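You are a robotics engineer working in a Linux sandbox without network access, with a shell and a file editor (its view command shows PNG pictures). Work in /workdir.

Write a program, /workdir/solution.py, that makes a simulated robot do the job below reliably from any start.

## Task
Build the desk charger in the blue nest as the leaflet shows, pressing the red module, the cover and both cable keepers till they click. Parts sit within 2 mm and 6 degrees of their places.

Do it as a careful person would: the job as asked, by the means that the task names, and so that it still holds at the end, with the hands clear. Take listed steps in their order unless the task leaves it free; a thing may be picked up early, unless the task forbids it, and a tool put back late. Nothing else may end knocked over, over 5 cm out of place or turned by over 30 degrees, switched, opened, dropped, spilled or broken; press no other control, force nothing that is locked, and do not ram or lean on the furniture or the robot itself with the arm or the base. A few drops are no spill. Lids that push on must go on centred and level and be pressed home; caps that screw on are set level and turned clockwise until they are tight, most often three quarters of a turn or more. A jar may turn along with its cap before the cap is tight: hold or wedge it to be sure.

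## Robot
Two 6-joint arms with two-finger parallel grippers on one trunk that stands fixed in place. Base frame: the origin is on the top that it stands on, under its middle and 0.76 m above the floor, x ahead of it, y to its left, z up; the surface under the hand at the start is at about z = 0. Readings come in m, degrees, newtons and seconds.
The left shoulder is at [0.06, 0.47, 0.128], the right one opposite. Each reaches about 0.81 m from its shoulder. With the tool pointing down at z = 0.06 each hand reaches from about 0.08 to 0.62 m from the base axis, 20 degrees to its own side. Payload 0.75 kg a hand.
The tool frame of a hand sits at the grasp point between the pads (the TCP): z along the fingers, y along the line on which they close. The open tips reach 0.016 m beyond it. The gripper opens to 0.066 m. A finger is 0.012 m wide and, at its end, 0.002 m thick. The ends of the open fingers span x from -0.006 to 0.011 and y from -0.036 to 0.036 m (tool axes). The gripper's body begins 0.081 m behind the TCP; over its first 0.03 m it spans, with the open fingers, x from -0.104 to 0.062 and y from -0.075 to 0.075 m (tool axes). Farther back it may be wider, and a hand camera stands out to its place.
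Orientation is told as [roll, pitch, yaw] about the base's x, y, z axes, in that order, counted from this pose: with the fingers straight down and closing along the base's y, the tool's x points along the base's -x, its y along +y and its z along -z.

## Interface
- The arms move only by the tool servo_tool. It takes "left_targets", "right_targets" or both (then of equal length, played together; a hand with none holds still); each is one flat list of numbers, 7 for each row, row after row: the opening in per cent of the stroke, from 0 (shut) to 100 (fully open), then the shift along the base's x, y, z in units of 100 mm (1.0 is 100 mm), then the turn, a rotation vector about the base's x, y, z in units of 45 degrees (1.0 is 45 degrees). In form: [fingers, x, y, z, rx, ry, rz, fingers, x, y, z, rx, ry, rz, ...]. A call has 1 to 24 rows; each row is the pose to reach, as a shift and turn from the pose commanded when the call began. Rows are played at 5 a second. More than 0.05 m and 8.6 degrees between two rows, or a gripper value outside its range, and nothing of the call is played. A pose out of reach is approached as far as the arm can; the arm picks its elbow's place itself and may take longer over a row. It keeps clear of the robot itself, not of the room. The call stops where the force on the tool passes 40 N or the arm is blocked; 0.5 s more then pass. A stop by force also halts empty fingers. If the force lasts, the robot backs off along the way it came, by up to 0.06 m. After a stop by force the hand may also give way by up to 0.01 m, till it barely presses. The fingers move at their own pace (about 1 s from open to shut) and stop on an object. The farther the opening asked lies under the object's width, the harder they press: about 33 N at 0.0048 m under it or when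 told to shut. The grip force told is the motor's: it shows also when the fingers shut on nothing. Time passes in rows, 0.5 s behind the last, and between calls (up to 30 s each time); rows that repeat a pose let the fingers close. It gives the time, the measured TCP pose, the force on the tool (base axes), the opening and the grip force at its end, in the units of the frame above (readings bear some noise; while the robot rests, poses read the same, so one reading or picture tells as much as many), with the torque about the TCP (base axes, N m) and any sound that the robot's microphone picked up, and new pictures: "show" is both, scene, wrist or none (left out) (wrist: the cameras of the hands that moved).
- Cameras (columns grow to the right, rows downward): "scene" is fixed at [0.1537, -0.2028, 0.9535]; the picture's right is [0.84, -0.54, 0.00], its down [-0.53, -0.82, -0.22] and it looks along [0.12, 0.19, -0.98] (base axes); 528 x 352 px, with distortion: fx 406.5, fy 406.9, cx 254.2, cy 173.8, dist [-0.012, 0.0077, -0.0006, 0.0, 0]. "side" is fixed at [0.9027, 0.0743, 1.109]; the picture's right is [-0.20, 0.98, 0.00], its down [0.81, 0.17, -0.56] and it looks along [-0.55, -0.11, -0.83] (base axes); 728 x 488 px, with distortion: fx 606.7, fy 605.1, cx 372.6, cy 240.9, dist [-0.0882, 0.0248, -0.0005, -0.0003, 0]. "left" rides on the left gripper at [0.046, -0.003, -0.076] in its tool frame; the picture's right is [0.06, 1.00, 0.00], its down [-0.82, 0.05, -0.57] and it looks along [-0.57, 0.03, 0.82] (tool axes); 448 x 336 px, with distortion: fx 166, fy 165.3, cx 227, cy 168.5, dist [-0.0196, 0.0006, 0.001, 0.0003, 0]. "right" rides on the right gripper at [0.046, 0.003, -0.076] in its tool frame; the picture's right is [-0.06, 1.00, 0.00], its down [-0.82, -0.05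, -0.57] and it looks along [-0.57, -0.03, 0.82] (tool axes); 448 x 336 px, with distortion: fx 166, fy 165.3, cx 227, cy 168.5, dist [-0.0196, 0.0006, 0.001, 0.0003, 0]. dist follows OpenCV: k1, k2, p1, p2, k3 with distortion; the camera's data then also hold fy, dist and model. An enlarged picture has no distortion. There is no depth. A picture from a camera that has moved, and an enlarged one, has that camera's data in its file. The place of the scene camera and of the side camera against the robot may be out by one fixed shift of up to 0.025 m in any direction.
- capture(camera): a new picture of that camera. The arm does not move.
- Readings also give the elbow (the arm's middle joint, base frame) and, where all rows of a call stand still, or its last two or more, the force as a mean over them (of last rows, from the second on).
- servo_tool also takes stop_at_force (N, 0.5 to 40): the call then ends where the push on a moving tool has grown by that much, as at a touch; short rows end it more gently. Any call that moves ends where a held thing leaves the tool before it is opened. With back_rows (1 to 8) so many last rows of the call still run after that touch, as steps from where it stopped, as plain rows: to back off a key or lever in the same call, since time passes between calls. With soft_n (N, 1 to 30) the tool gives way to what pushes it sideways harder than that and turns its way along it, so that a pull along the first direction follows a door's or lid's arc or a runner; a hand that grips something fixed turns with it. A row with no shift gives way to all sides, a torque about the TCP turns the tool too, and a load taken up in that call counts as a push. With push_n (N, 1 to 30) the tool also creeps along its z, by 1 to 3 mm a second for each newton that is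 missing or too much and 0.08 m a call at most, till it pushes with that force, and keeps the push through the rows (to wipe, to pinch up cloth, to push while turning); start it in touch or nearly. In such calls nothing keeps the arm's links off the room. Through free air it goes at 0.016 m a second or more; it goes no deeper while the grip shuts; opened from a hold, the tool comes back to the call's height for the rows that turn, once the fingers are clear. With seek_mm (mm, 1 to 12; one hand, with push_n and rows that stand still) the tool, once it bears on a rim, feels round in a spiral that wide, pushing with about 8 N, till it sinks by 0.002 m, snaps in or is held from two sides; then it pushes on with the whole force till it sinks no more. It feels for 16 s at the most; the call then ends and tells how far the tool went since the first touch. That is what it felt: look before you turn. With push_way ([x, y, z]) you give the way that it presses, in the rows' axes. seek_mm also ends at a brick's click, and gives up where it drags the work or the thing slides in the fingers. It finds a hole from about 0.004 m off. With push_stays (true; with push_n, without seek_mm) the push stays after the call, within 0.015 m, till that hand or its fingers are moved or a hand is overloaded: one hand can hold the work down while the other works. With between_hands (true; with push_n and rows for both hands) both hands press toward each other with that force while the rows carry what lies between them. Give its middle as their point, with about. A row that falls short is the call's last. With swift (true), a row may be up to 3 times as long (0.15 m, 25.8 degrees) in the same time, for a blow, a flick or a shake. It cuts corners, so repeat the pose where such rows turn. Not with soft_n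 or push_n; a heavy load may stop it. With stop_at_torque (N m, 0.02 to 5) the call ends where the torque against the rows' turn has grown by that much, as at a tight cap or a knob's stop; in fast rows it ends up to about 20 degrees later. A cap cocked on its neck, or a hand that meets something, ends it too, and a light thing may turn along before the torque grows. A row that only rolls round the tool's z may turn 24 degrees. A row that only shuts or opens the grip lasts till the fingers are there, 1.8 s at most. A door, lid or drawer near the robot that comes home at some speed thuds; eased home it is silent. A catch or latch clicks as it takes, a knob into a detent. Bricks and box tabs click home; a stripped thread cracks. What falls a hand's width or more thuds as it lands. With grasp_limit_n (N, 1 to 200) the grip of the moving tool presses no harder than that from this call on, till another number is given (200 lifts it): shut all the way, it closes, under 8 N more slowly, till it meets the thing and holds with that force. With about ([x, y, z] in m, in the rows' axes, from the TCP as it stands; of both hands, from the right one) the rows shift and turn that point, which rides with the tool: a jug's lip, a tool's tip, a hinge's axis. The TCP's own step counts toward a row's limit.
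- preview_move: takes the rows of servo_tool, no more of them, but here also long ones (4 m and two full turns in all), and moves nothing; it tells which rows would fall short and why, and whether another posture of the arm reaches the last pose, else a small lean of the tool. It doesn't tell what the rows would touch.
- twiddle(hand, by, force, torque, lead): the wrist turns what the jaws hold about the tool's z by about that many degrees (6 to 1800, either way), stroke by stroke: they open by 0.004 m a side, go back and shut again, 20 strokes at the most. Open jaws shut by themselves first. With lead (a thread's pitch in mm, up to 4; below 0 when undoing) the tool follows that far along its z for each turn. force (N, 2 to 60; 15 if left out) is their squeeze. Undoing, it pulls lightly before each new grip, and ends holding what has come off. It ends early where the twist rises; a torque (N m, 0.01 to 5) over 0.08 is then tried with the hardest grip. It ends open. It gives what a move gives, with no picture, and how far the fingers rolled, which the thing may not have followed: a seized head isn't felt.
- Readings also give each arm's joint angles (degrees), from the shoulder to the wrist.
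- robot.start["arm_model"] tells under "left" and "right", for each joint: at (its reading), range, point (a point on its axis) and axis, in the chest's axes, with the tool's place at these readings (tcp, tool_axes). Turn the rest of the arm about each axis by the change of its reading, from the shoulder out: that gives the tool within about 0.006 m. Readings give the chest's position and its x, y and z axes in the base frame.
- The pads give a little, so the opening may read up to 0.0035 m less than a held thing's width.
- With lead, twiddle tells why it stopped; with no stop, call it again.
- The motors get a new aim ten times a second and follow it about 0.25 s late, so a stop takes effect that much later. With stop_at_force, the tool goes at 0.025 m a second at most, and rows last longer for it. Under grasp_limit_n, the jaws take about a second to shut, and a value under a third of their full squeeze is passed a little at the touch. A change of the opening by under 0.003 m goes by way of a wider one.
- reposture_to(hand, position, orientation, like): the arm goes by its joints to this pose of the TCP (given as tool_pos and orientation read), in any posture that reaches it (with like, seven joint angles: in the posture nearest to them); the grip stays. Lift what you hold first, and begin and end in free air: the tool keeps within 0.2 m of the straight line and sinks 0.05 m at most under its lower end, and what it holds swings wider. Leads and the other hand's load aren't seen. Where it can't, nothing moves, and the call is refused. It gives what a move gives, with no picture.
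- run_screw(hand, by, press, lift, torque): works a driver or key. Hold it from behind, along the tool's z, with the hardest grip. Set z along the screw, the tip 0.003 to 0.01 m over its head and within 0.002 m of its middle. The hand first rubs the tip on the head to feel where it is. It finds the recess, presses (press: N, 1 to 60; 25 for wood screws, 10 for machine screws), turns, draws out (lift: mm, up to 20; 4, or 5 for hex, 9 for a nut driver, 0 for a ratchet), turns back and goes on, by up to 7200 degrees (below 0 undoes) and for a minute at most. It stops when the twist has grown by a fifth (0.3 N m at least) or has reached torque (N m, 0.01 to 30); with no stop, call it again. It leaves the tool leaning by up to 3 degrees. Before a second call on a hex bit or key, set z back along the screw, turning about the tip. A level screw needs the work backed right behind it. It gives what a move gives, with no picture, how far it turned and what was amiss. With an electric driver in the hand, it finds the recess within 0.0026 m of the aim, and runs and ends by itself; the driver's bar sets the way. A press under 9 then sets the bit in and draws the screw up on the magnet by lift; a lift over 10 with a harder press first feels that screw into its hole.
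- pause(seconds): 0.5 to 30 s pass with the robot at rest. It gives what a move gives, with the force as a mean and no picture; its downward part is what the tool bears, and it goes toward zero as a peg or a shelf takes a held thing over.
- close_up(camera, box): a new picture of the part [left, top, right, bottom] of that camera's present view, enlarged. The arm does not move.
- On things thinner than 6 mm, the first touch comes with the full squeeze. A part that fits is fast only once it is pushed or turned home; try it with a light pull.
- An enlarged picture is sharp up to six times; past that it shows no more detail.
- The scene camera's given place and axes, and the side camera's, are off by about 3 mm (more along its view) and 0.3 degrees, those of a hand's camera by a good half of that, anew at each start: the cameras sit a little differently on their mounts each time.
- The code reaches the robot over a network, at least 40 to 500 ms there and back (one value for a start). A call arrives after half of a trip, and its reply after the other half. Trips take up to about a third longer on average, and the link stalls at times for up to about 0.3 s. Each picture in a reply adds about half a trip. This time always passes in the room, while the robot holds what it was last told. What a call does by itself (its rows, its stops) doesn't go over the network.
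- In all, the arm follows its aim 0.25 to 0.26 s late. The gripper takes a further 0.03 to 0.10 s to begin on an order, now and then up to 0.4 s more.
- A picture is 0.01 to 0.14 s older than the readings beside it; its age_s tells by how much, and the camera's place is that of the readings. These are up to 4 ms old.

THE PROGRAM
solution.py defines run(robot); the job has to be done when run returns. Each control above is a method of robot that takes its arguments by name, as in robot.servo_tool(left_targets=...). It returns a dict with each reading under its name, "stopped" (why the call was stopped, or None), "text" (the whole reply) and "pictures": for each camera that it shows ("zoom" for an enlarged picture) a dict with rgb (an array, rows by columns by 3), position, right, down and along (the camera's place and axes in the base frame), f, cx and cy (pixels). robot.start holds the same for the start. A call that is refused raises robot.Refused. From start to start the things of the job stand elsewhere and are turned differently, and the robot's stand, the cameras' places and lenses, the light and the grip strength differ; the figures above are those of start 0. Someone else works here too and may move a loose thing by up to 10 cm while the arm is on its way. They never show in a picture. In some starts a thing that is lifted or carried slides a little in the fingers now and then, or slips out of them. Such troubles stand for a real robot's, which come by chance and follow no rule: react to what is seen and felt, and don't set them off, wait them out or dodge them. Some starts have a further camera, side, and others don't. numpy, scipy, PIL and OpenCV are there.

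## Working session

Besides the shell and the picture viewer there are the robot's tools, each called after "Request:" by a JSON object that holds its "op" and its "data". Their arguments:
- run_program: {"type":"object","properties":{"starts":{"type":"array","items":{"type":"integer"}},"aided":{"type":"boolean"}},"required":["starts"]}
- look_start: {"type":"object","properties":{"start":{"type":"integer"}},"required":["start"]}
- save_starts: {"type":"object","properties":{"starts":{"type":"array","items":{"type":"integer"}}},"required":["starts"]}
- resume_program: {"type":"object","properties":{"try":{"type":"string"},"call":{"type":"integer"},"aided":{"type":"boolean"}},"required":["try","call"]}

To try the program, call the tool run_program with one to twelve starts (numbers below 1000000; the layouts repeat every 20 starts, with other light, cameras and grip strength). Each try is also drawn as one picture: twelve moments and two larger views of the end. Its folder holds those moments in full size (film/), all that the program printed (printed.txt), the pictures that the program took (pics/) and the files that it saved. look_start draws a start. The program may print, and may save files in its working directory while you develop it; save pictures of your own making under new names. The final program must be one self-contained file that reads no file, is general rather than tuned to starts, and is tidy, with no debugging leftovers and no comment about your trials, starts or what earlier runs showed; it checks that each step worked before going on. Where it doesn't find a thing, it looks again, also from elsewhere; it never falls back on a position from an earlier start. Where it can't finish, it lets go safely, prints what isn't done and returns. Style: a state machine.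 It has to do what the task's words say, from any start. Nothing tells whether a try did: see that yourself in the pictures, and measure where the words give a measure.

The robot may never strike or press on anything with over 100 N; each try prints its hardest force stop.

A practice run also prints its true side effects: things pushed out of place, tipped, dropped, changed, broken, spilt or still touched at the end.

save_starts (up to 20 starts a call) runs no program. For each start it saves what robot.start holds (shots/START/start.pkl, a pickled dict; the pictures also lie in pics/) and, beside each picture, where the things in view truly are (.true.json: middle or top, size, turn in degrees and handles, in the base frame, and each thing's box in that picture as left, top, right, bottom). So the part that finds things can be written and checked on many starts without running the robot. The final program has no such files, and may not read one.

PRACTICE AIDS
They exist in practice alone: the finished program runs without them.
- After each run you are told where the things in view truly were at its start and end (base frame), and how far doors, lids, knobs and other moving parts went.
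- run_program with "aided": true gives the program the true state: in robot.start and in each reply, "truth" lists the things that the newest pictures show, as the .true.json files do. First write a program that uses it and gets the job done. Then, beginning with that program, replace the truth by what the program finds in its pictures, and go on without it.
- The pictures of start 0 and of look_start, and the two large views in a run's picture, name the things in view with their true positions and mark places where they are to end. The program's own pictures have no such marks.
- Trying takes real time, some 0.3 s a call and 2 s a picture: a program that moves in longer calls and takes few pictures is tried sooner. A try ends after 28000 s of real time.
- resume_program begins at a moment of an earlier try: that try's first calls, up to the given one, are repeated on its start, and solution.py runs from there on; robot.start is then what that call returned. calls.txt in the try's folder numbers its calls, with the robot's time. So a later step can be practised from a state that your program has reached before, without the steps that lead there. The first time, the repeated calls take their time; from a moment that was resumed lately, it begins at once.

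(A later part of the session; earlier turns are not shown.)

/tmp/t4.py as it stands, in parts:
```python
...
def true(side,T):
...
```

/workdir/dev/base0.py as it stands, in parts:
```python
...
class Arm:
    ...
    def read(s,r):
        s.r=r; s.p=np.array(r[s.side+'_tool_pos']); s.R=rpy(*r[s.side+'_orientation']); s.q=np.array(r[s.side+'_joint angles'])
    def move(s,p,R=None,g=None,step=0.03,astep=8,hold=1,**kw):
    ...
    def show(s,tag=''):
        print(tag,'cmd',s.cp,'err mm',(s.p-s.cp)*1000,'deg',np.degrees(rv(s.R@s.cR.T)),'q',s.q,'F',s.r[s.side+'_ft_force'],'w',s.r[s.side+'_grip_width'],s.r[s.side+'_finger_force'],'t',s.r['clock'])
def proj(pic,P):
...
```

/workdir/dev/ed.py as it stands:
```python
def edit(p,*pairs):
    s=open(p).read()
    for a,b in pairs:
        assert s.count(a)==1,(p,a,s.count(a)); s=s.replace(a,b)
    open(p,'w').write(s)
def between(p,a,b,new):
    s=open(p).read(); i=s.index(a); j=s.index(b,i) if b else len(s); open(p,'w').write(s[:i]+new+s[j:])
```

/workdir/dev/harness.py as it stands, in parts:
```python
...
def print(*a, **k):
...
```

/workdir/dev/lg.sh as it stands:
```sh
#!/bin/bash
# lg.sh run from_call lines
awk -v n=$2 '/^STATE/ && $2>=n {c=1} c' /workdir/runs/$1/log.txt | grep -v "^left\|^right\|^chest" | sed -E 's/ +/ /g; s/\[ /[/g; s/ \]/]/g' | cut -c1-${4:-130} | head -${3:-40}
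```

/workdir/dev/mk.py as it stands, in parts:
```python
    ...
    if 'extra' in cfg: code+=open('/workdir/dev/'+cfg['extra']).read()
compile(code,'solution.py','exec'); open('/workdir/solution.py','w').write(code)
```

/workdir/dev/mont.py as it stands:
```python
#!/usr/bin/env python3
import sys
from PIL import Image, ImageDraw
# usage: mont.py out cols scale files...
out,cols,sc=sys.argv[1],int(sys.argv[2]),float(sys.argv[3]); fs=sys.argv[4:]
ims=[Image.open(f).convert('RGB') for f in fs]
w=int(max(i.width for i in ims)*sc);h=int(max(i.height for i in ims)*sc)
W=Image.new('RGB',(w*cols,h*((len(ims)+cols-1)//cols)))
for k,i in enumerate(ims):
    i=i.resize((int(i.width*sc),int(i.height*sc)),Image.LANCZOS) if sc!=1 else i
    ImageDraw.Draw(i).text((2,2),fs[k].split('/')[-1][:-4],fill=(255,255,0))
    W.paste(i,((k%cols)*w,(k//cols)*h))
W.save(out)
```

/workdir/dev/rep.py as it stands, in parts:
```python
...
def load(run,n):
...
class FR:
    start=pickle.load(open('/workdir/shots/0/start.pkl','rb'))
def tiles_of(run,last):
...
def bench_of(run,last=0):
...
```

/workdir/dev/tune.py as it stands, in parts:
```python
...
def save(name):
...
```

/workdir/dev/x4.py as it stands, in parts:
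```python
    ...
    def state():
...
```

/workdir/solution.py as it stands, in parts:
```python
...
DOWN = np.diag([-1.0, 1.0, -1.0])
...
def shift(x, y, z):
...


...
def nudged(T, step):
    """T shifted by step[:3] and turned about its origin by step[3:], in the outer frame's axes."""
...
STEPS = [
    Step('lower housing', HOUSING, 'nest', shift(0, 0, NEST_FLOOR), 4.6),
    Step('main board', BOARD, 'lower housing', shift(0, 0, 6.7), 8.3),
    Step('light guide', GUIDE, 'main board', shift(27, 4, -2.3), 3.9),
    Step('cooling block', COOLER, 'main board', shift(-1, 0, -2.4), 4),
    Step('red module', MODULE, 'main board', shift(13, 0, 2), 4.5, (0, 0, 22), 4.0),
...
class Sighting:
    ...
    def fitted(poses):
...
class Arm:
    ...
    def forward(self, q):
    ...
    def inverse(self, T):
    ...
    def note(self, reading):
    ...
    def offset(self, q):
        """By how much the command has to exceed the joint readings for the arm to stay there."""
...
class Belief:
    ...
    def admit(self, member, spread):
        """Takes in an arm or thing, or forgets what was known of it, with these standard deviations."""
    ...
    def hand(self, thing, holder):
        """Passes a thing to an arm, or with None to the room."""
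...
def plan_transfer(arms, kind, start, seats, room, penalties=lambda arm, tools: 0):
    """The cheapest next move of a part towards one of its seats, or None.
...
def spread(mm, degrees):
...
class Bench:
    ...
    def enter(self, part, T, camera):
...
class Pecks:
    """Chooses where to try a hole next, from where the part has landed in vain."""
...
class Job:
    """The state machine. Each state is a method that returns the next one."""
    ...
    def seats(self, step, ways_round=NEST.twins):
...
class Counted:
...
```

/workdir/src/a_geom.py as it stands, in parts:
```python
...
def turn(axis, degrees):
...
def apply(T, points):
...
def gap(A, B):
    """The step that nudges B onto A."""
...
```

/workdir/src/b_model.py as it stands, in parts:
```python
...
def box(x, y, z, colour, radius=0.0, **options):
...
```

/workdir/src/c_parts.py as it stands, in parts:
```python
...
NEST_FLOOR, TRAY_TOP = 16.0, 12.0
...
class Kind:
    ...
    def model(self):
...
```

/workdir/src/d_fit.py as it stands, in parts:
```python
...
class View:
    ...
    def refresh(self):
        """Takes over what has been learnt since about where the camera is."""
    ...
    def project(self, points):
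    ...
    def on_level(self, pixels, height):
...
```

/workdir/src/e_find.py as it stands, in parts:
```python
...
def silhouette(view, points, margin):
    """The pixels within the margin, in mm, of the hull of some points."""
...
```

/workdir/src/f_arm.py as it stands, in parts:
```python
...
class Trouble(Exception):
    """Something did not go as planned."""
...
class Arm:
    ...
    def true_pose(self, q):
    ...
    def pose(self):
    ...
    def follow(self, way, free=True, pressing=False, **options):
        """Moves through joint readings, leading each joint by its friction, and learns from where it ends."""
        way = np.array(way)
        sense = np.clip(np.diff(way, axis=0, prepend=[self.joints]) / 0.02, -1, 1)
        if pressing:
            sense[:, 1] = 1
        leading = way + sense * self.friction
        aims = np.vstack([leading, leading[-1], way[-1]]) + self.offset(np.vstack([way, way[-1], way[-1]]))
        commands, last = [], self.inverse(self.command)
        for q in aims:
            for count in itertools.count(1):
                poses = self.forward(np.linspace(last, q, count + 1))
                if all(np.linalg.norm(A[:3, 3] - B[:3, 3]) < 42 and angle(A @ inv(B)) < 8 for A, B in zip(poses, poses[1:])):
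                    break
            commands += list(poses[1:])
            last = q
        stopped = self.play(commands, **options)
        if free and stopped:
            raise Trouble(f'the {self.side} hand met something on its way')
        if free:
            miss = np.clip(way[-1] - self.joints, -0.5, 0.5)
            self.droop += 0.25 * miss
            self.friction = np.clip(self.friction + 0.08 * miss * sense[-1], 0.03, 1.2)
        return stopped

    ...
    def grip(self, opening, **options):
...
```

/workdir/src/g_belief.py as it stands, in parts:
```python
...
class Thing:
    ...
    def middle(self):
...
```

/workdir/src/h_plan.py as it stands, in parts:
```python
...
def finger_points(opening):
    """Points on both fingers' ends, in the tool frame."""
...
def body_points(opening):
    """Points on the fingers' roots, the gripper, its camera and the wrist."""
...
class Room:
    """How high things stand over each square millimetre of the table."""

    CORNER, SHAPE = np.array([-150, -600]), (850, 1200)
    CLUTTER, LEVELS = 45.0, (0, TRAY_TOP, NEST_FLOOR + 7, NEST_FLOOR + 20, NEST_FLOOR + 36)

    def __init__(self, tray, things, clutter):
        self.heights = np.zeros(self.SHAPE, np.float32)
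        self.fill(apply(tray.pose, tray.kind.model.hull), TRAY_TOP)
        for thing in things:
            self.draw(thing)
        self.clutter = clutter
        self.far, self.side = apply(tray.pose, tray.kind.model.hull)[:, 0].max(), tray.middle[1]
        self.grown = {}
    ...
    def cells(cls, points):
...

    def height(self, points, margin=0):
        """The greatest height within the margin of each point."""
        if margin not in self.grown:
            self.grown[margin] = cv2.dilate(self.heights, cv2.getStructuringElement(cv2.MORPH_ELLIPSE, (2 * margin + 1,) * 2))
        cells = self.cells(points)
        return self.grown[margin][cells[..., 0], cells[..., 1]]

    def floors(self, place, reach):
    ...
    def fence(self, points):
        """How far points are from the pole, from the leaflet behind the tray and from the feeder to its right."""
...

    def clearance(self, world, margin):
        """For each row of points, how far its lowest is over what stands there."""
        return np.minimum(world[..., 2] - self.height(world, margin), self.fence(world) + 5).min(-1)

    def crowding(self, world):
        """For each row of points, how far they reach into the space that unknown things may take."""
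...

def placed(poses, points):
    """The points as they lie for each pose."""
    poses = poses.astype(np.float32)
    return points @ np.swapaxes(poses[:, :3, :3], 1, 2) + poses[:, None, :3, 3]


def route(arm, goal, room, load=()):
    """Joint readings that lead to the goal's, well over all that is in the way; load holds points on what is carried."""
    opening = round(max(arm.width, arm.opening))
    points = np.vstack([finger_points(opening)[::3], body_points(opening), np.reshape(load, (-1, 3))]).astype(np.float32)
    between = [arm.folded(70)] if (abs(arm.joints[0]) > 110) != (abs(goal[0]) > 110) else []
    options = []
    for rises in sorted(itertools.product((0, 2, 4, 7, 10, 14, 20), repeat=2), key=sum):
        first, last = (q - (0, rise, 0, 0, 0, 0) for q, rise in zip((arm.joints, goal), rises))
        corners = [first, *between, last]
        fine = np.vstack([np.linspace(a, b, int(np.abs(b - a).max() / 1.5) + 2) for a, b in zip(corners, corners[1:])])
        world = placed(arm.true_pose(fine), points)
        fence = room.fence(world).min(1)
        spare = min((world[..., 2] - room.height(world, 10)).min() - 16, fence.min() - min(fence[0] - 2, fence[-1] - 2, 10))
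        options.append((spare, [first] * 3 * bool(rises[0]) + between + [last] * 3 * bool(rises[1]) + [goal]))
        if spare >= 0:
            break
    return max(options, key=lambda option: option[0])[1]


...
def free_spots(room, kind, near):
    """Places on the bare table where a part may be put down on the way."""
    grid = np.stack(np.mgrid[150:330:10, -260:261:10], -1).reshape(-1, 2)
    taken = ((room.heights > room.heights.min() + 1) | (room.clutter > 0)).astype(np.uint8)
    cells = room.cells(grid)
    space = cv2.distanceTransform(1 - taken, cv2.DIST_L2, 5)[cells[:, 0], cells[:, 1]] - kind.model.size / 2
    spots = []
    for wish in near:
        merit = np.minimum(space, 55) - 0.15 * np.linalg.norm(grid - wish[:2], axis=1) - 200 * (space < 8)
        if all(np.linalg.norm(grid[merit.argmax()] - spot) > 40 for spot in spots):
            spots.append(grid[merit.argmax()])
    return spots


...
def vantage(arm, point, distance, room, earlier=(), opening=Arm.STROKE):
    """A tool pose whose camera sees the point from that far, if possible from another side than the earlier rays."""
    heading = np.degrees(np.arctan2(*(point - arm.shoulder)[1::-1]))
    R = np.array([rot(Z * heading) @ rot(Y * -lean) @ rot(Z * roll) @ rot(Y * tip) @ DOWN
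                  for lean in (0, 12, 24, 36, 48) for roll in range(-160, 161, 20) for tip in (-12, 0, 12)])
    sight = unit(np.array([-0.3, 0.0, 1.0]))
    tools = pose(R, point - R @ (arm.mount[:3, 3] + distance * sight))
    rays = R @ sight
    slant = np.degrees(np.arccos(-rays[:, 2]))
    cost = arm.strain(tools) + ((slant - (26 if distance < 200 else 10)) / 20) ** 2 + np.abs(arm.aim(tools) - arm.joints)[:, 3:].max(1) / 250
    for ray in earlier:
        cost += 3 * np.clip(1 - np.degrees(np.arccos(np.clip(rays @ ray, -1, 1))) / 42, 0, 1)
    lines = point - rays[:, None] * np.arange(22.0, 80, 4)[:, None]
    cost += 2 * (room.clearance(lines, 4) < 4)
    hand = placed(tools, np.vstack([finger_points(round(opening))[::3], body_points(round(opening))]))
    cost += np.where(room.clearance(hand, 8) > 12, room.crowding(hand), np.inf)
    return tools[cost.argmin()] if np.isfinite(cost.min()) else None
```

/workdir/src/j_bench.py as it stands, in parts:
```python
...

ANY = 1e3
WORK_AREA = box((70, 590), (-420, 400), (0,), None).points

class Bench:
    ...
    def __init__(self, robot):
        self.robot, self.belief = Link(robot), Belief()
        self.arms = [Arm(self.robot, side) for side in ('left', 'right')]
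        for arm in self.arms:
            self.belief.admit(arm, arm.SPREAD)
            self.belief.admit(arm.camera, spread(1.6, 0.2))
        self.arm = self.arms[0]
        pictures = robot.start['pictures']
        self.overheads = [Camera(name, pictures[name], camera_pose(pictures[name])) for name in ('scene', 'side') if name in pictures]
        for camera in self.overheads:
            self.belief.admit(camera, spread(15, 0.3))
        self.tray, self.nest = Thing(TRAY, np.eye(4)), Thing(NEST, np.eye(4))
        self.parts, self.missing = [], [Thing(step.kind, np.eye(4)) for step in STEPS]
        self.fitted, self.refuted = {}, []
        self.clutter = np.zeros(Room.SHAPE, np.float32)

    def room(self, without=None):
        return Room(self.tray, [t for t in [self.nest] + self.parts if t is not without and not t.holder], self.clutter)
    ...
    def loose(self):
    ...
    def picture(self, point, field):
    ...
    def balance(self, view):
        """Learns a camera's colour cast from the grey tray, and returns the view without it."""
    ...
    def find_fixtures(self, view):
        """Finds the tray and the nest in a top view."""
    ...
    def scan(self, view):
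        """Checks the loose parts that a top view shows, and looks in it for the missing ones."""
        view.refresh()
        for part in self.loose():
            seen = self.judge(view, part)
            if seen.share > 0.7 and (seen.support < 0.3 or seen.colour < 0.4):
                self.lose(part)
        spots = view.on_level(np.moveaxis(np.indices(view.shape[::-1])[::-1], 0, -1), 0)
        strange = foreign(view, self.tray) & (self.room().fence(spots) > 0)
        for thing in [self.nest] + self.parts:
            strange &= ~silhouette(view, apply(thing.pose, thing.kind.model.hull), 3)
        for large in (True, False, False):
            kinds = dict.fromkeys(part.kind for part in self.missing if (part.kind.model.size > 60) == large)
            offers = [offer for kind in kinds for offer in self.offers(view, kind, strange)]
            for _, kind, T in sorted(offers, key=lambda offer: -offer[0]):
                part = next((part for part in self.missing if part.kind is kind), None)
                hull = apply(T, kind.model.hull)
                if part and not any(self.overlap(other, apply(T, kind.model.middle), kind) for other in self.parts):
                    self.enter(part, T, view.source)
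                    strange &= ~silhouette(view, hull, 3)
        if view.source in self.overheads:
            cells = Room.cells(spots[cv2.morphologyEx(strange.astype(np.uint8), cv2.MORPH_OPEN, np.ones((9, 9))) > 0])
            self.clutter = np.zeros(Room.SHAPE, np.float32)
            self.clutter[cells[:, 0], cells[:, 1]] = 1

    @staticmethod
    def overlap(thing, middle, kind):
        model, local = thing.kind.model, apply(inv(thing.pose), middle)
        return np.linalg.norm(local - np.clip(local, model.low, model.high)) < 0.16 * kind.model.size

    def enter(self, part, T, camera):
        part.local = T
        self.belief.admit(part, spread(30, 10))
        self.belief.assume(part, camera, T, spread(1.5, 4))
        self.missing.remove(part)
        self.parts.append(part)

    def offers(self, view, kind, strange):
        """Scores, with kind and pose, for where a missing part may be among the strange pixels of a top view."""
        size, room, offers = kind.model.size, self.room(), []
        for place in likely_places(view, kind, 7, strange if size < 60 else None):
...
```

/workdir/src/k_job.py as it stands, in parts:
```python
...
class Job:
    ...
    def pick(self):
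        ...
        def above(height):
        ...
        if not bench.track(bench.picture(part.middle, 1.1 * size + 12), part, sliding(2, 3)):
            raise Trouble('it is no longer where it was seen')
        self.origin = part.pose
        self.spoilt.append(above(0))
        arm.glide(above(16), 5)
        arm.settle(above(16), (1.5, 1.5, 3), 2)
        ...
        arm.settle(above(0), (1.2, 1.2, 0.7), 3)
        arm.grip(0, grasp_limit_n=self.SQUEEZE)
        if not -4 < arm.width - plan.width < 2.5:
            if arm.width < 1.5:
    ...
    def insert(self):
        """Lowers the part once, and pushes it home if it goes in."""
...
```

```bash
cd /workdir; bash dev/lg.sh 025_start138 252 60 120 | grep -v misfit; ls runs/025_start138/v/*p.jpg; python dev/mont.py /tmp/m.png 4 0.75 $(ls runs/025_start138/v/0{25[2-9],26[0-9],27[0-9],28[0-9]}.png 2>/dev/null | head -8)
```

```text
STATE 252 orange port block accept t=542 real=932
STATE 252 blue port block find t=542 real=932
 mv 254 r free to [-107.08 -366.64 200.67] miss [0.93 1.73 0.68] F [2.3 0.3 -0.1] w 65.6
 mv 256 l free to [384.29 283.08 67.16] miss [-1.13 2.25 -0.23] F [-1.8 0.8 -0.8] w 66.1
 mv 258 l free to [388.31 262.05 67.32] miss [-0.17 -1.99 -0.93] F [2.3 -1.5 -1.1] w 66.1
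 mv 261 l free to [395.16 275.29 68.92] miss [0.67 -0.56 1.25] F [3.1 -2.6 0.7] w 66.1
 mv 263 l free to [395.96 269.69 66.8] miss [0.27 1.06 -1.94] F [-0.5 0.1 -1.3] w 66.1
 adopt 0264 BLUE_PORT [389.01 270.61 9.13] yaw 32.6 tilt 89.9 sup [0.55 0.67 0.65 0.72] z [9.78 8.63 9.83 10.39]
STATE 264 blue port block choose t=576 real=981
 plan 4.94 left w 21.0 stage lean 0/0 tip [3. 0. 10.5] goal [239.09 265.25 9.05]
STATE 264 blue port block pick t=576 real=986
 mv 265 l free to [390.59 266.87 56.12] miss [1.37 -0.81 2.] F [5.9 -4. 1.2] w 30.3
 track 0266 BLUE_PORT OK sup [0.78 0.78] inn [0.71 -1.01 0.85 0.06 0.23 -0.11] z 2.2
 mv 267 l free to [391.22 267.99 41.] miss [1.71 0.77 2.84] F [-3.3 2.6 -1.3] w 29.4
 mv 268 l free to [391.71 267.76 39.56] miss [2.19 0.54 1.4] F [2.1 -0.9 0.4] w 29.4
 mv 269 l free to [391.51 267.64 39.57] miss [2. 0.42 1.41] F [-1.3 1.6 1.4] w 29.3
 mv 270 l free to [396.42 265.85 28.4] miss [6.82 -1.39 6.24] F [3.3 0.6 6.3] w 28.5
 mv 271 l free to [396.67 265.94 27.94] miss [7.07 -1.3 5.78] F [7.8 -3. 5.7] w 28.9
 mv 272 l free to [396.48 266.22 27.45] miss [6.88 -1.01 5.29] F [7.3 -1.3 6.3] w 28.2
 mv 273 l free to [396.68 266.45 27.24] miss [7.08 -0.79 5.08] F [11.3 -4.5 8.5] w 28.3
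 mv 275 l cont to [388.38 265.97 32.94] miss [-4.67 -0.44 -4.64] F [2.1 -1.1 0.3] w 20.1
 mv 276 l free to [383.47 266.45 51.22] miss [-4.91 0.48 -3.71] F [2. -2.7 1.] w 20.1
 track 0277 BLUE_PORT OK sup [0.7 0.7] inn [0.34 -0.22 0.23 0.13 0.79 0.07] z 1.4
STATE 277 blue port block carry t=605 real=1031
 mv 278 l free to [227.61 264.21 48.2] miss [-5.98 2.55 -3.04] F [-3.5 3.8 0.2] w 20.1
STATE 278 blue port block put_down t=610 real=1041
 track 0279 BLUE_PORT OK sup [0.63 0.67] inn [0.11 0.19 -0.74 -1.35 2.16 0.21] z 0.6
 mv 280 l cont to [227.83 265.3 25.59] miss [-5.73 3.69 -3.63] F [-1.2 3.1 3.5] w 20.1
 mv 281 l cont to [228.88 264.19 25.07] miss [-4.68 2.58 0.85] F [-2.7 4.7 16.7] w 20.0
 mv 283 l cont to [227.66 262.25 34.76] miss [-2.87 0.14 -0.2] F [0.1 0.3 2.] w 30.3
 mv 284 l free to [225.73 263.16 49.56] miss [-1.92 0.91 -1.2] F [2. -1.6 -0.1] w 30.3
STATE 284 blue port block find t=620 real=1058
 mv 285 l free to [217.27 265.18 65.49] miss [-1.57 0.98 -2.36] F [0.8 1.1 0.5] w 65.9
 mv 287 l free to [225.07 268.25 67.32] miss [-2.41 0.43 -0.83] F [-1.9 3.7 2.3] w 65.9
 mv 289 l free to [228.87 258.05 64.29] miss [-1.59 -0.51 -3.87] F [4.4 -2.9 -2.9] w 65.9
 mv 292 l free to [219.46 258.36 67.8] miss [-2.22 1.66 -0.75] F [-4.6 5.1 1.2] w 65.9
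 adopt 0293 BLUE_PORT [224.78 262.58 9.06] yaw -51.3 tilt 90.0 sup [0.73 0.58 0.62 0.65] z [9.23 9.16 9.63 8.69]
STATE 293 blue port block choose t=644 real=1094
 plan 3.29 left w 21.0 stage lean 45/45 tip [1.06 0. 9.44] goal [230. 260. -0.]
STATE 293 blue port block pick t=644 real=1098
 mv 294 l free to [216.3 261.1 50.69] miss [-1.32 2.53 -2.67] F [-0.2 -3. -4.] w 30.0
 track 0295 BLUE_PORT OK sup [0.72 0.71] inn [-0.43 -0.89 0.16 -0.11 0.03 -0.28] z 1.1
 mv 296 l free to [216.7 260.36 34.54] miss [-0.64 1.74 -2.83] F [-1.1 -2.5 -5.2] w 30.0
 mv 297 l free to [217.49 256.94 38.81] miss [0.15 -1.68 1.45] F [0.4 -1.3 1.3] w 30.0
 mv 298 l free to [215.7 261.48 36.71] miss [-1.63 2.86 -0.66] F [0.5 3.4 -0.8] w 30.0
 mv 299 l free to [217.18 259.14 19.86] miss [-0.17 0.55 -1.51] F [-1.4 -1.5 -2.8] w 30.0
 mv 300 l free to [216.76 258.83 21.91] miss [-0.59 0.24 0.55] F [-0.5 4.7 2.1] w 30.0
 mv 302 l cont to [216.38 257.96 34.14] miss [0.17 -0.97 0.42] F [-0.8 2.6 -0.3] w 20.3
 mv 303 l free to [215.94 258.7 56.09] miss [-0.44 0.74 -0.04] F [0.2 6.2 1.4] w 20.3
 track 0304 BLUE_PORT OK sup [0.63 0.63] inn [-0.24 0.1 0.46 0.08 0.1 -0.19] z 1.2
STATE 304 blue port block carry t=670 real=1132
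 mv 306 l free to [219.89 252.95 44.64] miss [0.64 -1.09 -0.93] F [-0.3 -4. -5.1] w 20.3
STATE 306 blue port block put_down t=677 real=1144
 track 0307 BLUE_PORT OK sup [0.68 0.68] inn [0.1 -0.02 -0.32 -0.27 0.07 -0.11] z 0.5
 mv 308 l cont to [219.72 255.64 22.49] miss [0.5 1.63 -1.14] F [0.7 2.8 -0.5] w 20.3
 mv 309 l cont to [219.06 255.05 18.96] miss [-0.16 1.04 0.33] F [-3.1 -2.3 1.8] w 20.3
 mv 311 l cont to [219.5 251.57 32.15] miss [0.34 -1.88 1.69] F [-0.7 -1.5 1.7] w 30.0
 mv 312 l free to [219.44 250.35 50.28] miss [-0.06 -1.23 2.13] F [1. 0.7 3.8] w 30.0
runs/025_start138/v/0015p.jpg
```

View /tmp/m.png

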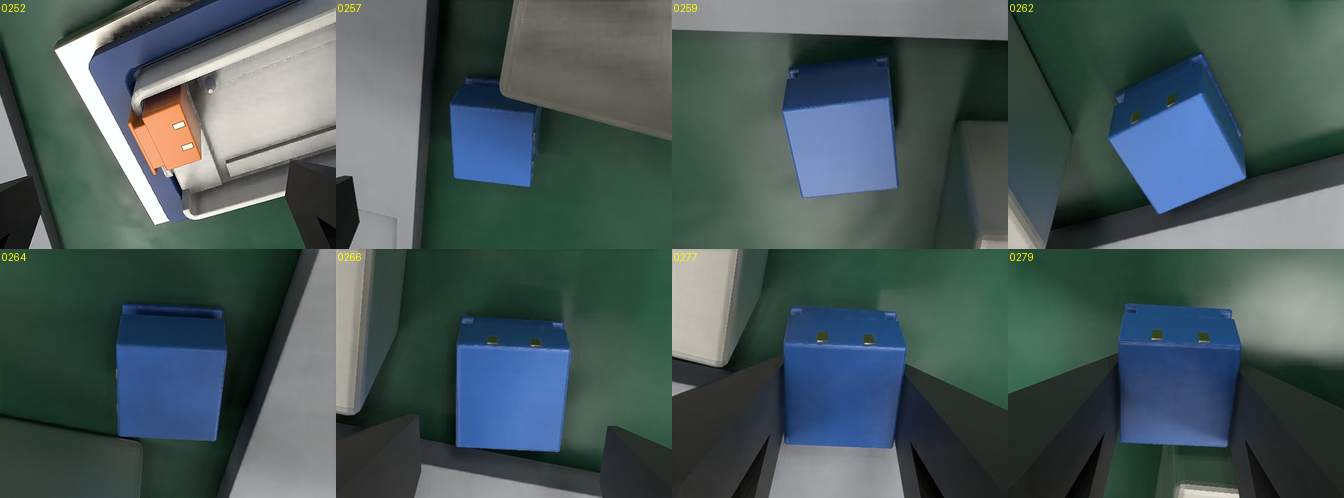

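```bash
cd /workdir; export OMP_NUM_THREADS=1 OPENBLAS_NUM_THREADS=1; python - <<'E'
import json,glob
seen={}
for f in glob.glob('shots/0/pics/*.true.json'):
    d=json.load(open(f)); d=d if isinstance(d,list) else d.get('things',d)
    for t in d: seen[t['name']]=t
for n,t in seen.items(): print(n,[round(x*1000) for x in t.get('centre',t.get('top',[0]))],[round(x*1000) for x in t.get('size',[])],t.get('yaw'))
E
cat > /tmp/cl.py <<'E'
exec(open('/workdir/dev/rep.py').read())
ims=[]
for run in sys.argv[1:]:
    b,v=bench_of(run); b.find_fixtures(v); v=b.balance(v); b.scan(v)
    im=np.clip(v.picture['rgb'],0,255).astype(np.uint8).copy()
    spots=v.on_level(np.moveaxis(np.indices(v.shape[::-1])[::-1],0,-1),0); c=Room.cells(spots); m=b.clutter[c[...,0],c[...,1]].astype(np.uint8)
    cs,_=cv2.findContours(cv2.morphologyEx(m,cv2.MORPH_CLOSE,np.ones((3,3))),cv2.RETR_LIST,cv2.CHAIN_APPROX_NONE); cv2.drawContours(im,cs,-1,(255,0,255),2)
    ims.append(cv2.resize(im,None,fx=.62,fy=.62,interpolation=cv2.INTER_AREA))
Image.fromarray(np.vstack([np.hstack(ims[i:i+2]) for i in range(0,len(ims),2)])).save('/tmp/m.png')
E
python /tmp/cl.py 025_start138 025_start124 025_start125 025_start134
```

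```text
assembly nest [190, -75, 11] [160, 90, 21] -76.0
lower housing [460, 158, 21] [112, 58, 20] 179.0
main board [517, -119, 18] [72, 46, 22] -81.0
mains inlet [254, 150, 11] [18, 26, 21] 110.0
blue port block [517, -65, 9] [18, 21, 21] 6.0
orange port block [362, 66, 23] [18, 21, 21] 162.0
cooling block [379, -142, 21] [10, 30, 26] -90.0
light guide [277, 58, 16] [12, 12, 32] 4.0
control module [202, 63, 3] [6, 26, 22] -66.0
top cover [277, -224, 13] [112, 58, 18] 178.0
cable keeper [348, -14, 20] [14, 26, 16] 127.0
feeder side door [445, -459, 271] [] None
kit tray [395, -22, 6] [350, 200, 12] -90.0
closing jig [330, 220, 21] [90, 70, 42] -90.0
torn foam tray [446, -294, 10] [132, 135, 20] -105.0
```

View /tmp/m.png

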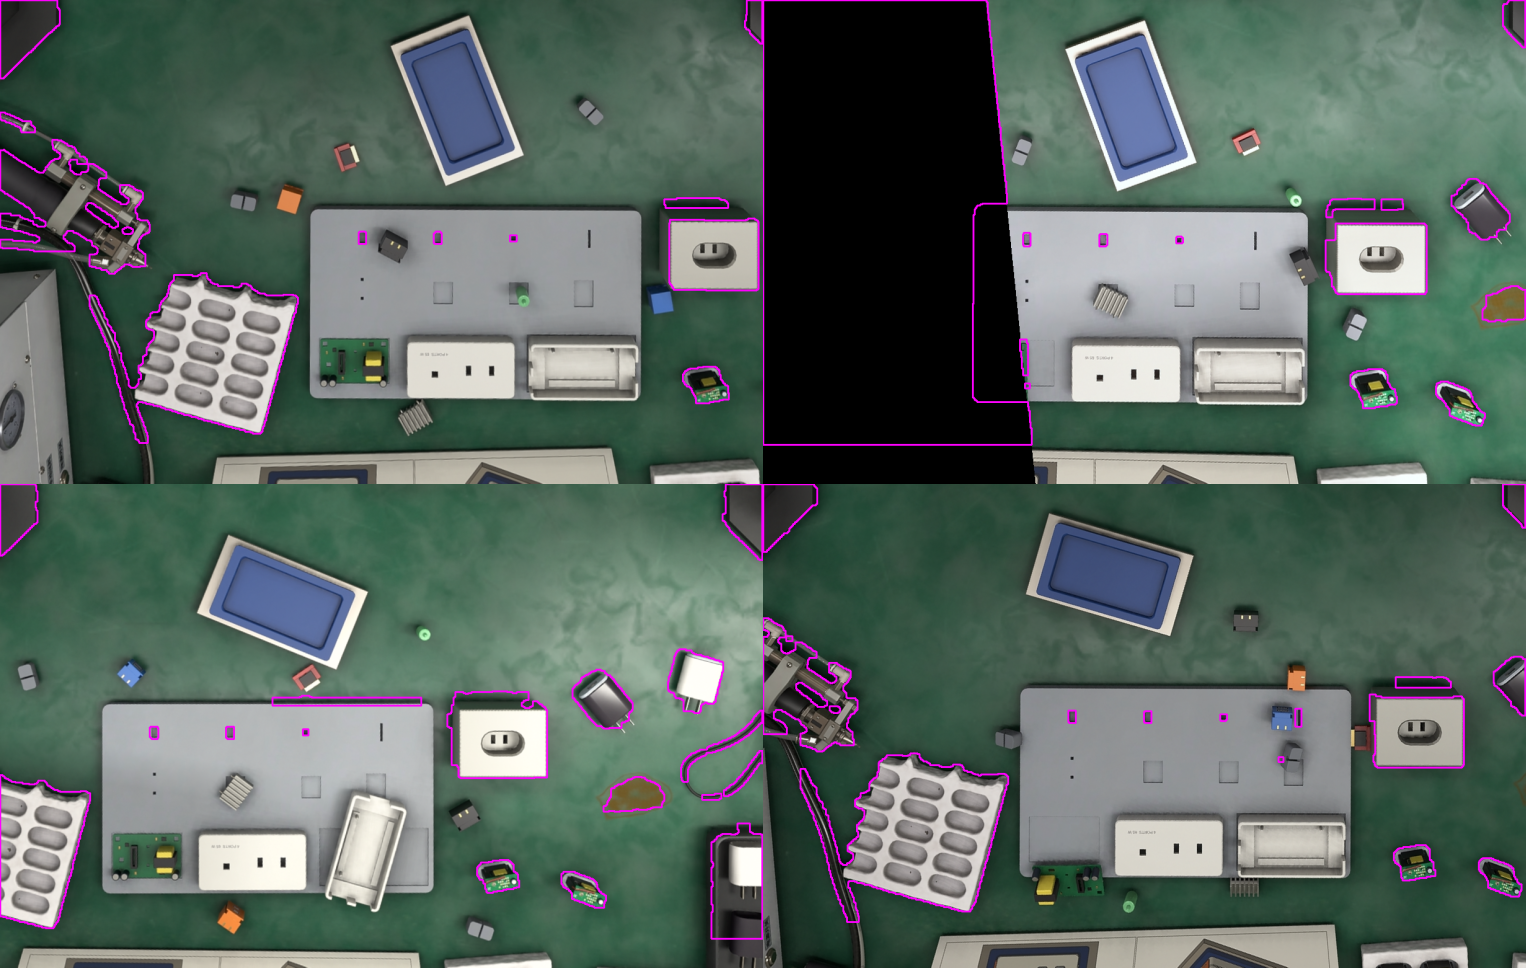

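```bash
cd /workdir; export OMP_NUM_THREADS=1 OPENBLAS_NUM_THREADS=1; cp -r src bak/src_d; python - <<'E'
import sys; sys.path.insert(0,'dev')
from ed import *
edit('src/h_plan.py',
('''    """How high things stand over each square millimetre of the table."""

    CORNER, SHAPE = np.array([-150, -600]), (850, 1200)
    CLUTTER, LEVELS = 45.0, (0, TRAY_TOP, NEST_FLOOR + 7, NEST_FLOOR + 20, NEST_FLOOR + 36)
''','''    """How high the known things stand over each square millimetre of the table, and how high the clutter may."""

    CORNER, SHAPE = np.array([-150, -600]), (850, 1200)
    LEVELS = (0, TRAY_TOP, NEST_FLOOR + 7, NEST_FLOOR + 20, NEST_FLOOR + 36)
'''),
('''    def height(self, points, margin=0):
        """The greatest height within the margin of each point."""
        if margin not in self.grown:
            self.grown[margin] = cv2.dilate(self.heights, cv2.getStructuringElement(cv2.MORPH_ELLIPSE, (2 * margin + 1,) * 2))
        cells = self.cells(points)
        return self.grown[margin][cells[..., 0], cells[..., 1]]
''','''    def height(self, points, margin=0, wary=False):
        """The greatest height within the margin of each point; if wary, with the clutter."""
        if (margin, wary) not in self.grown:
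            heights = np.where(self.clutter > 0, np.maximum(self.heights, self.clutter), self.heights) if wary else self.heights
            self.grown[margin, wary] = cv2.dilate(heights, cv2.getStructuringElement(cv2.MORPH_ELLIPSE, (2 * margin + 1,) * 2))
        cells = self.cells(points)
        return self.grown[margin, wary][cells[..., 0], cells[..., 1]]
'''))
between('src/h_plan.py',"    def clearance(self","def placed(",
'''    def clearance(self, world, margin, wary=False):
        """For each row of points, how far its lowest is over what stands there."""
        return (world[..., 2] - self.height(world, margin, wary)).min(-1)

    def cost(self, tools, openings):
        """The cost of having the gripper at each of these poses, with each of the openings in turn."""
        body = placed(tools, body_points(max(openings)))
        known, wary = self.clearance(body, 5), self.clearance(body, 5, True)
        cost = np.where((known > 4) & (self.fence(body).min(1) > 0), np.clip(1 - wary / 15, 0, 1) + 6 * (wary < 2), np.inf)
        for opening in openings:
            fit_so_far = np.flatnonzero(np.isfinite(cost))
            fingers = placed(tools[fit_so_far], finger_points(opening))
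            tight, wary, roomy = self.clearance(fingers, 1), self.clearance(fingers, 1, True), self.clearance(fingers, 3, True)
            extra = 0.3 * np.clip(1 - tight / 3, 0, 1) + 0.4 * (roomy < 0) + np.clip(-wary, 0, 3) * 3
            cost[fit_so_far] += np.where((tight > 0.2) & (self.fence(fingers).min(1) > -5), extra / len(openings), np.inf)
        return cost


''')
edit('src/h_plan.py',
("room.height(world, 10)).min() - 16","room.height(world, 10, True)).min() - 16"),
("    cost += 2 * (room.clearance(lines, 4) < 4)\n","    cost += 2 * (room.clearance(lines, 4, True) < 4)\n"),
("    cost += np.where(room.clearance(hand, 8) > 12, room.crowding(hand), np.inf)\n","    cost[(room.clearance(hand, 8, True) < 12) | (room.fence(hand).min(1) < 7)] = np.inf\n"),
("(room.clutter > 0)","(room.clutter > 0)"))
edit('src/j_bench.py',
("""        if view.source in self.overheads:
            cells = Room.cells(spots[cv2.morphologyEx(strange.astype(np.uint8), cv2.MORPH_OPEN, np.ones((9, 9))) > 0])
            self.clutter = np.zeros(Room.SHAPE, np.float32)
            self.clutter[cells[:, 0], cells[:, 1]] = 1
""","""        if view.source in self.overheads:
            self.unexplained = view, strange
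        self.map_clutter()

    def map_clutter(self):
        \"\"\"Works out how high unknown things may stand, from the patches that nothing explains in the last top view.\"\"\"
        view, strange = self.unexplained
        view.refresh()
        for part in self.loose():
            strange &= ~silhouette(view, apply(part.pose, part.kind.model.hull), 3)
        patches = cv2.morphologyEx(strange.astype(np.uint8), cv2.MORPH_OPEN, np.ones((7, 7)))
        labels = cv2.connectedComponents(patches)[1]
        bulky = np.isin(labels, labels[cv2.erode(patches, np.ones((15, 15))) > 0]).astype(np.uint8)
        cells = np.float32([(0, 0), (500, 0), (0, 500)])
        self.clutter = np.zeros(Room.SHAPE, np.float32)
        for height in range(3, CLUTTER_TOP + 1, 3):
            pixels = view.project(np.c_[cells[:, ::-1] + Room.CORNER + 0.5, [height] * 3])[0]
            warp = cv2.getAffineTransform(np.float32(pixels), cells)
            self.clutter[cv2.warpAffine(bulky, warp, Room.SHAPE[::-1]) > 0] = height
"""),
("ANY = 1e3\n","ANY, CLUTTER_TOP = 1e3, 45\n"),
("        self.clutter = np.zeros(Room.SHAPE, np.float32)\n\n    def room(","        self.unexplained, self.clutter = None, np.zeros(Room.SHAPE, np.float32)\n\n    def room("))
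edit('src/f_arm.py',
("""        if free:
            miss = np.clip(way[-1] - self.joints, -0.5, 0.5)
""","""        if free and (self.pose[2, 3] > 60 or np.linalg.norm(gap(self.true_pose(way[-1]), self.pose)[:3]) < 4.5):
            miss = np.clip(way[-1] - self.joints, -0.5, 0.5)
"""))
edit('src/k_job.py',
("""        arm.grip(0, grasp_limit_n=self.SQUEEZE)
""","""        if np.linalg.norm(gap(above(0), arm.pose)[:3]) > 4.5:
            raise Trouble('something is in the way of the fingers')
        arm.grip(0, grasp_limit_n=self.SQUEEZE)
"""))
E
grep -n "clearance\|crowding\|CLUTTER" src/*.py | cut -c1-170; python - <<'E'
s=open('/tmp/cl.py').read()
s=s.replace("spots=v.on_level(np.moveaxis(np.indices(v.shape[::-1])[::-1],0,-1),0); c=Room.cells(spots); m=b.clutter[c[...,0],c[...,1]].astype(np.uint8)",
"spots=v.on_level(np.moveaxis(np.indices(v.shape[::-1])[::-1],0,-1),0); c=Room.cells(spots); h=b.clutter[c[...,0],c[...,1]]; m=(h>0).astype(np.uint8); im[h>=42]=im[h>=42]//2+np.uint8([120,0,0])\n    ty=b.tray.middle[1]; cv2.polylines(im,[v.project(box((295,365),(ty+197,ty+287),(0,),None).points)[0].astype(np.int32)],True,(0,255,255),2)")
open('/tmp/cl.py','w').write(s)
E
python /tmp/cl.py 025_start138 025_start121 025_start125 025_start134
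```

```text
src/h_plan.py:102:    def clearance(self, world, margin, wary=False):
src/h_plan.py:109:        known, wary = self.clearance(body, 5), self.clearance(body, 5, True)
src/h_plan.py:114:            tight, wary, roomy = self.clearance(fingers, 1), self.clearance(fingers, 1, True), self.clearance(fingers, 3, True)
src/h_plan.py:267:    cost += 2 * (room.clearance(lines, 4, True) < 4)
src/h_plan.py:269:    cost[(room.clearance(hand, 8, True) < 12) | (room.fence(hand).min(1) < 7)] = np.inf
src/j_bench.py:18:ANY, CLUTTER_TOP = 1e3, 45
src/j_bench.py:350:        for height in range(3, CLUTTER_TOP + 1, 3):
```

View /tmp/m.png

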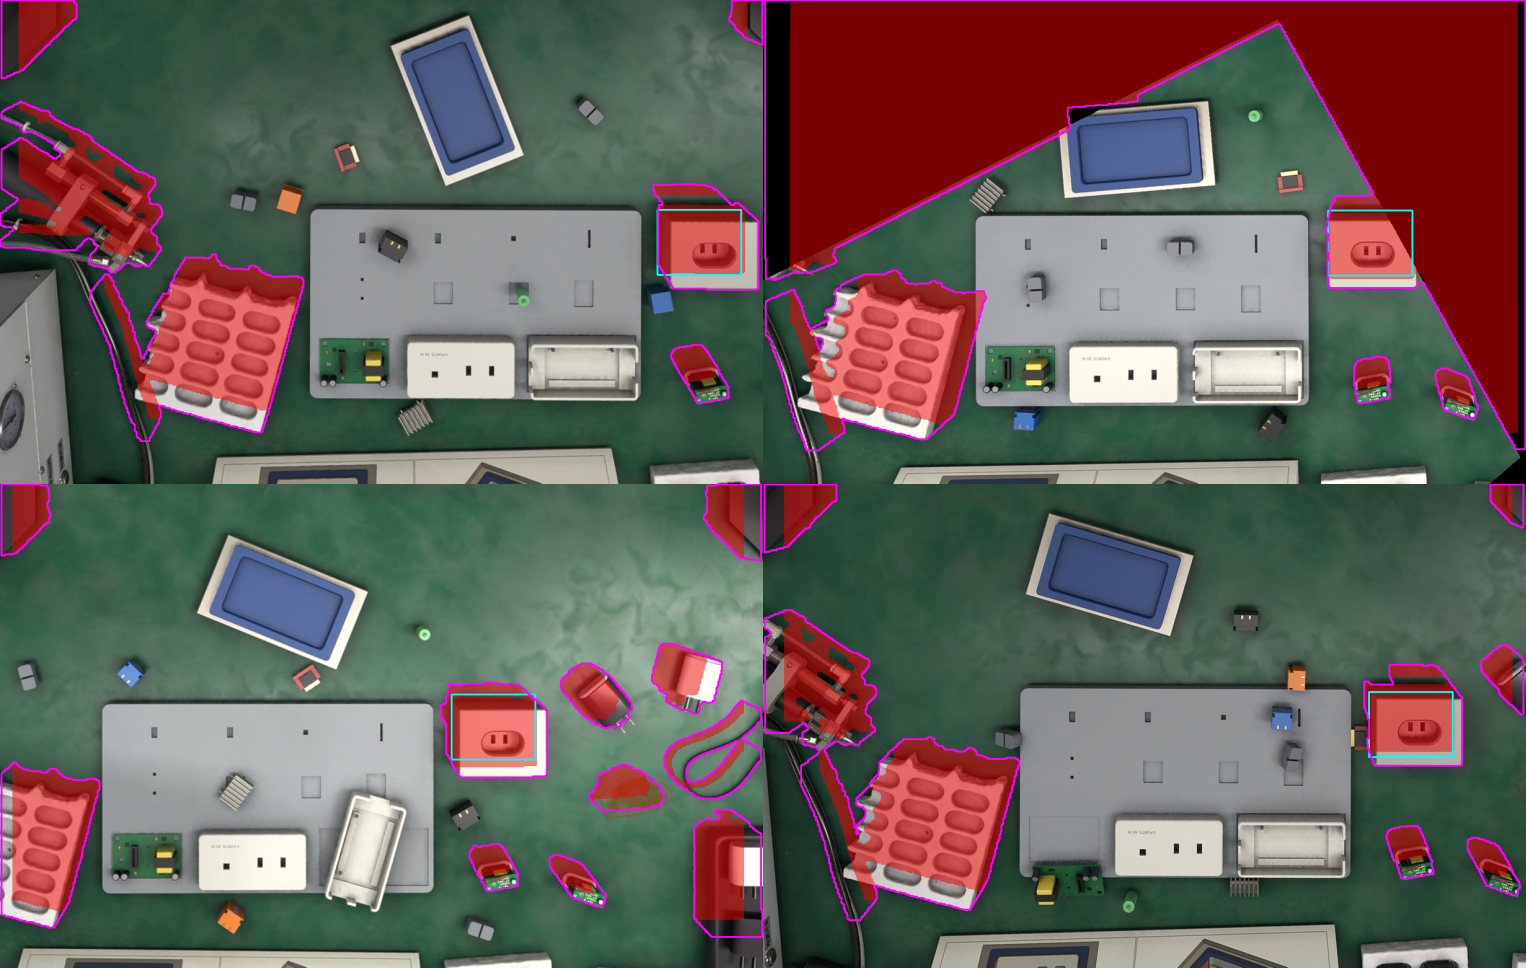

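```bash
cd /workdir; export OMP_NUM_THREADS=1 OPENBLAS_NUM_THREADS=1; python - <<'E'
import glob,cv2,numpy as np
for f in sorted(glob.glob('runs/02[35]*/v/*p.jpg')):
    im=cv2.imread(f); print(f[5:-5].replace('_start',':').replace('/v/','/'),'%.2f'%(im.max(2)<3).mean(),end='; ')
E
ls runs/025_start121/pics | head -40 | tr '\n' ' '
```

```text
023:100/0017 0.00; 023:100/0096 0.01; 023:100/0120 0.01; 023:100/0144 0.01; 023:100/0168 0.01; 023:100/0192 0.01; 023:100/0215 0.01; 023:100/0239 0.01; 023:100/0263 0.01; 023:100/0287 0.01; 023:100/0311 0.01; 023:101/0015 0.00; 023:101/0064 0.00; 023:101/0105 0.00; 023:101/0143 0.00; 023:101/0424 0.00; 023:101/0705 0.00; 023:103/0015 0.04; 023:103/0181 0.04; 023:103/0425 0.04; 023:105/0018 0.00; 023:105/0456 0.00; 023:105/0489 0.00; 023:105/0527 0.00; 023:105/0567 0.00; 023:105/0607 0.00; 023:105/0647 0.00; 023:105/0682 0.00; 023:105/0728 0.00; 023:105/0803 0.00; 023:105/0833 0.00; 023:105/0852 0.00; 023:105/1005 0.00; 023:105/1159 0.00; 023:105/1185 0.00; 023:105/1204 0.00; 023:105/1220 0.00; 023:105/1314 0.00; 023:105/1343 0.00; 023:105/1361 0.00; 023:105/1383 0.00; 023:105/1469 0.00; 023:105/1495 0.00; 023:105/1513 0.00; 023:105/1532 0.00; 023:108/0015 0.00; 023:108/0249 0.00; 023:114/0018 0.02; 023:114/0100 0.03; 023:114/0124 0.03; 023:114/0148 0.03; 023:114/0172 0.03; 023:114/0196 0.03; 023:114/0220 0.03; 023:114/0244 0.03; 023:114/0268 0.03; 023:114/0292 0.03; 023:114/0316 0.03; 025:120/0018 0.03; 025:121/0015 0.16; 025:123/0018 0.05; 025:124/0015 0.00; 025:124/0046 0.00; 025:125/0015 0.00; 025:127/0018 0.00; 025:130/0018 0.00; 025:133/0015 0.00; 025:134/0017 0.00; 025:138/0015 0.00; 000_left.json 000_left.png 000_right.json 000_right.png 000_scene.json 000_scene.png 000_side.json 000_side.png 009_zoom.json 009_zoom.png 010_zoom.json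 010_zoom.png 011_zoom.json 011_zoom.png 012_zoom.json 012_zoom.png 013_zoom.json 013_zoom.png 014_zoom.json 014_zoom.png 016_zoom.json 016_zoom.png 017_zoom.json 017_zoom.png 018_zoom.json 018_zoom.png 022_zoom.json 022_zoom.png 023_zoom.json 023_zoom.png 026_zoom.json 026_zoom.png 028_zoom.json 028_zoom.png 033_zoom.json 033_zoom.png 036_zoom.json 036_zoom.png 039_zoom.json 039_zoom.png 
```

```bash
cd /workdir; export OMP_NUM_THREADS=1 OPENBLAS_NUM_THREADS=1; python dev/mont.py /tmp/m.png 2 0.45 runs/025_start121/v/0015p.jpg runs/025_start123/v/0018p.jpg
cat > dev/fake.py <<'E'
# smoke test of the cover experiment / insert code with a fake ideal robot
import sys,os,pickle,numpy as np
os.makedirs('/tmp/fake',exist_ok=True); os.chdir('/tmp/fake')
exec(open('/workdir/solution.py').read())
class Fake:
    class Refused(Exception): pass
    start=pickle.load(open('/workdir/shots/0/start.pkl','rb'))
    def __init__(s): s.state={k:v for k,v in s.start.items() if k!='pictures'}; s.T={}
    def rep(s):
        for side,T in s.T.items():
            s.state[side+'_tool_pos']=T[:3,3]/1000; s.state[side+'_orientation']=Rotation.from_matrix(T[:3,:3]@DOWN).as_euler('xyz',degrees=True)
        return dict(s.state,stopped=None,text='')
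    def servo_tool(s,left_targets=None,right_targets=None,**k):
        side='left' if left_targets else 'right'; rows=np.reshape(left_targets or right_targets,(-1,7)); assert len(rows)<=24
        a=[a for a in JOB.bench.arms if a.side==side][0]
        C=nudged(a.command,rows[-1,1:]*(100,100,100,45,45,45)); q=a.inverse(C); s.T[side]=a.forward(q-a.offset(q))
        s.state[side+'_grip_width']=max(rows[-1,0]*.00066,JOB.plan.width/1000); return s.rep()
    def reposture_to(s,**k): return s.rep()
ROBOT=Counted(Fake()); JOB=job=Job(ROBOT); b=job.bench
b.tray.local=shift(395,0,0)@turn(Z,90); b.nest.local=shift(190,0,0)
for t in (b.tray,b.nest): b.belief.admit(t,spread(1,1))
n=int(sys.argv[1])
for st,p in zip(STEPS[:n+1],list(b.missing)):
    b.enter(p,job.seats(st)[0],b.nest)
    if st is not STEPS[n]: b.fitted[st.name]=p
job.part=p; job.plan=plan_transfer(b.arms,p.kind,p.pose,[p.pose],b.room(without=p)); b.arm=arm=job.plan.arm
arm.note(p.pose@job.plan.grip); arm.command=arm.reading; arm.width=job.plan.width; b.belief.hand(p,arm); job.pecks=Pecks(); job.origin=p.pose
Job.look_at_seat=lambda *a:True
s=job.align
for _ in range(4):
    print(s.__name__); s=s()
    if s.__name__ not in('align','insert'): break
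print(s.__name__,ROBOT.n)
E
python dev/mk.py limit=3300 skip=1_2_3_4 extra=x4.py; python dev/fake.py 8 | tail -5; grep TRIAL /tmp/fake/log.txt | cut -c1-200 | tail -4
```

```text
align
insert
insert
check 91
TRIAL 10 mode 0 d [ 0.03 -0.49  0.07] (0.0 -0.5 3.1 | -0.0 -0.0 0.1 F0) (0.0 -0.5 3.1 | -0.0 -0.0 0.1 F0) seen (0.0 -0.5 3.1 | -0.0 -0.0 0.1 F0)
TRIAL 11 mode 1 d [-0.03  0.25 -0.1 ] (-0.0 0.3 3.1 | -0.0 -0.0 -0.1 F0) (-0.0 0.3 3.1 | -0.0 -0.0 -0.1 F0) seen (-0.0 0.3 3.1 | -0.0 -0.0 -0.1 F0)
TRIAL seek text ['']
TRIAL 12 mode 2 d [-0.12  0.04  0.15] (-0.1 0.1 3.1 | -0.0 -0.0 0.1 F0) (-0.1 0.1 3.1 | -0.0 -0.0 0.1 F0) seen (-0.1 0.1 3.1 | -0.0 -0.0 0.1 F0)
```

View /tmp/m.png

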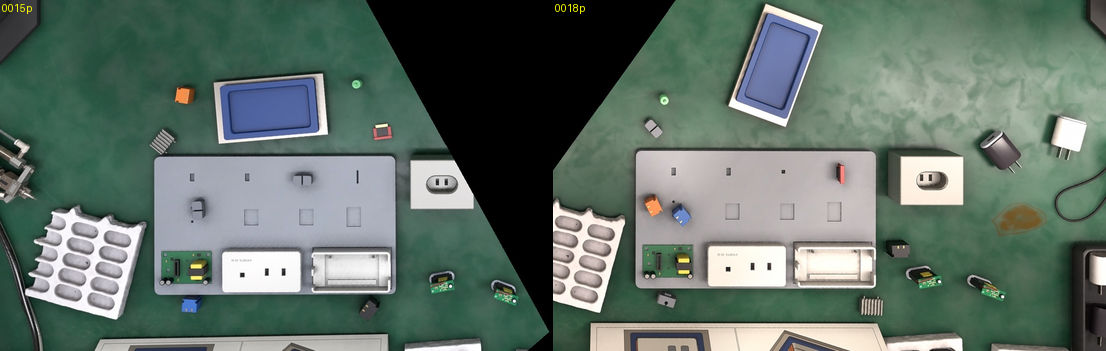

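```bash
cd /workdir; export OMP_NUM_THREADS=1 OPENBLAS_NUM_THREADS=1; cat dev/t_lay.py | head -30; ls runs | grep -E "start(2[0-9]|3[0-9])$" | tr '\n' ' '
```

```text
# caches scanned layouts (true place, scanned turn) for planner tests
exec(open('/workdir/dev/t_pano.py').read())
KN={id(v):k for k,v in list(globals().items()) if isinstance(v,Kind)}
for s in map(int,sys.argv[1:]):
    b,v,e=bench_for(s); b.find_fixtures(v); v=b.balance(v); b.scan(v)
    off=b.nest.middle-np.array(e['truth']['assembly nest'][0]['centre'])*1000; off[2]=0
    out=[]
    for p in [b.tray,b.nest]+b.parts:
        t=min(e['truth'].get(NM[p.kind],[dict(centre=(p.middle-off)/1000,tilt=0,yaw=0)]),key=lambda t:np.linalg.norm(np.array(t['centre'])*1000-p.middle+off))
        T=shift(*(np.array(t['centre'])*1000-p.middle))@p.pose
        low=apply(T,p.kind.model.hull)[:,2].min()
        if low<0: T=shift(0,0,-low)@T
        out.append((KN[id(p.kind)],T,t))
    cl=np.roll(b.clutter,(-int(off[0]),-int(off[1])),(0,1))
    pickle.dump((out,np.packbits(cl>0)),open('/workdir/dev/lay%d.pkl'%(s%20),'wb'))
    print(s%20,[(n,round(tilt_of(T)),t['tilt']) for n,T,t in out if 6<t['tilt']<84 or 96<t['tilt']<174 or abs(tilt_of(T)-t['tilt'])>10],len(out),flush=True)
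020_start20 020_start21 020_start22 020_start23 020_start24 020_start25 020_start26 020_start27 020_start28 020_start29 021_start30 021_start31 021_start32 021_start33 021_start34 021_start35 021_start36 021_start37 021_start38 021_start39 
```

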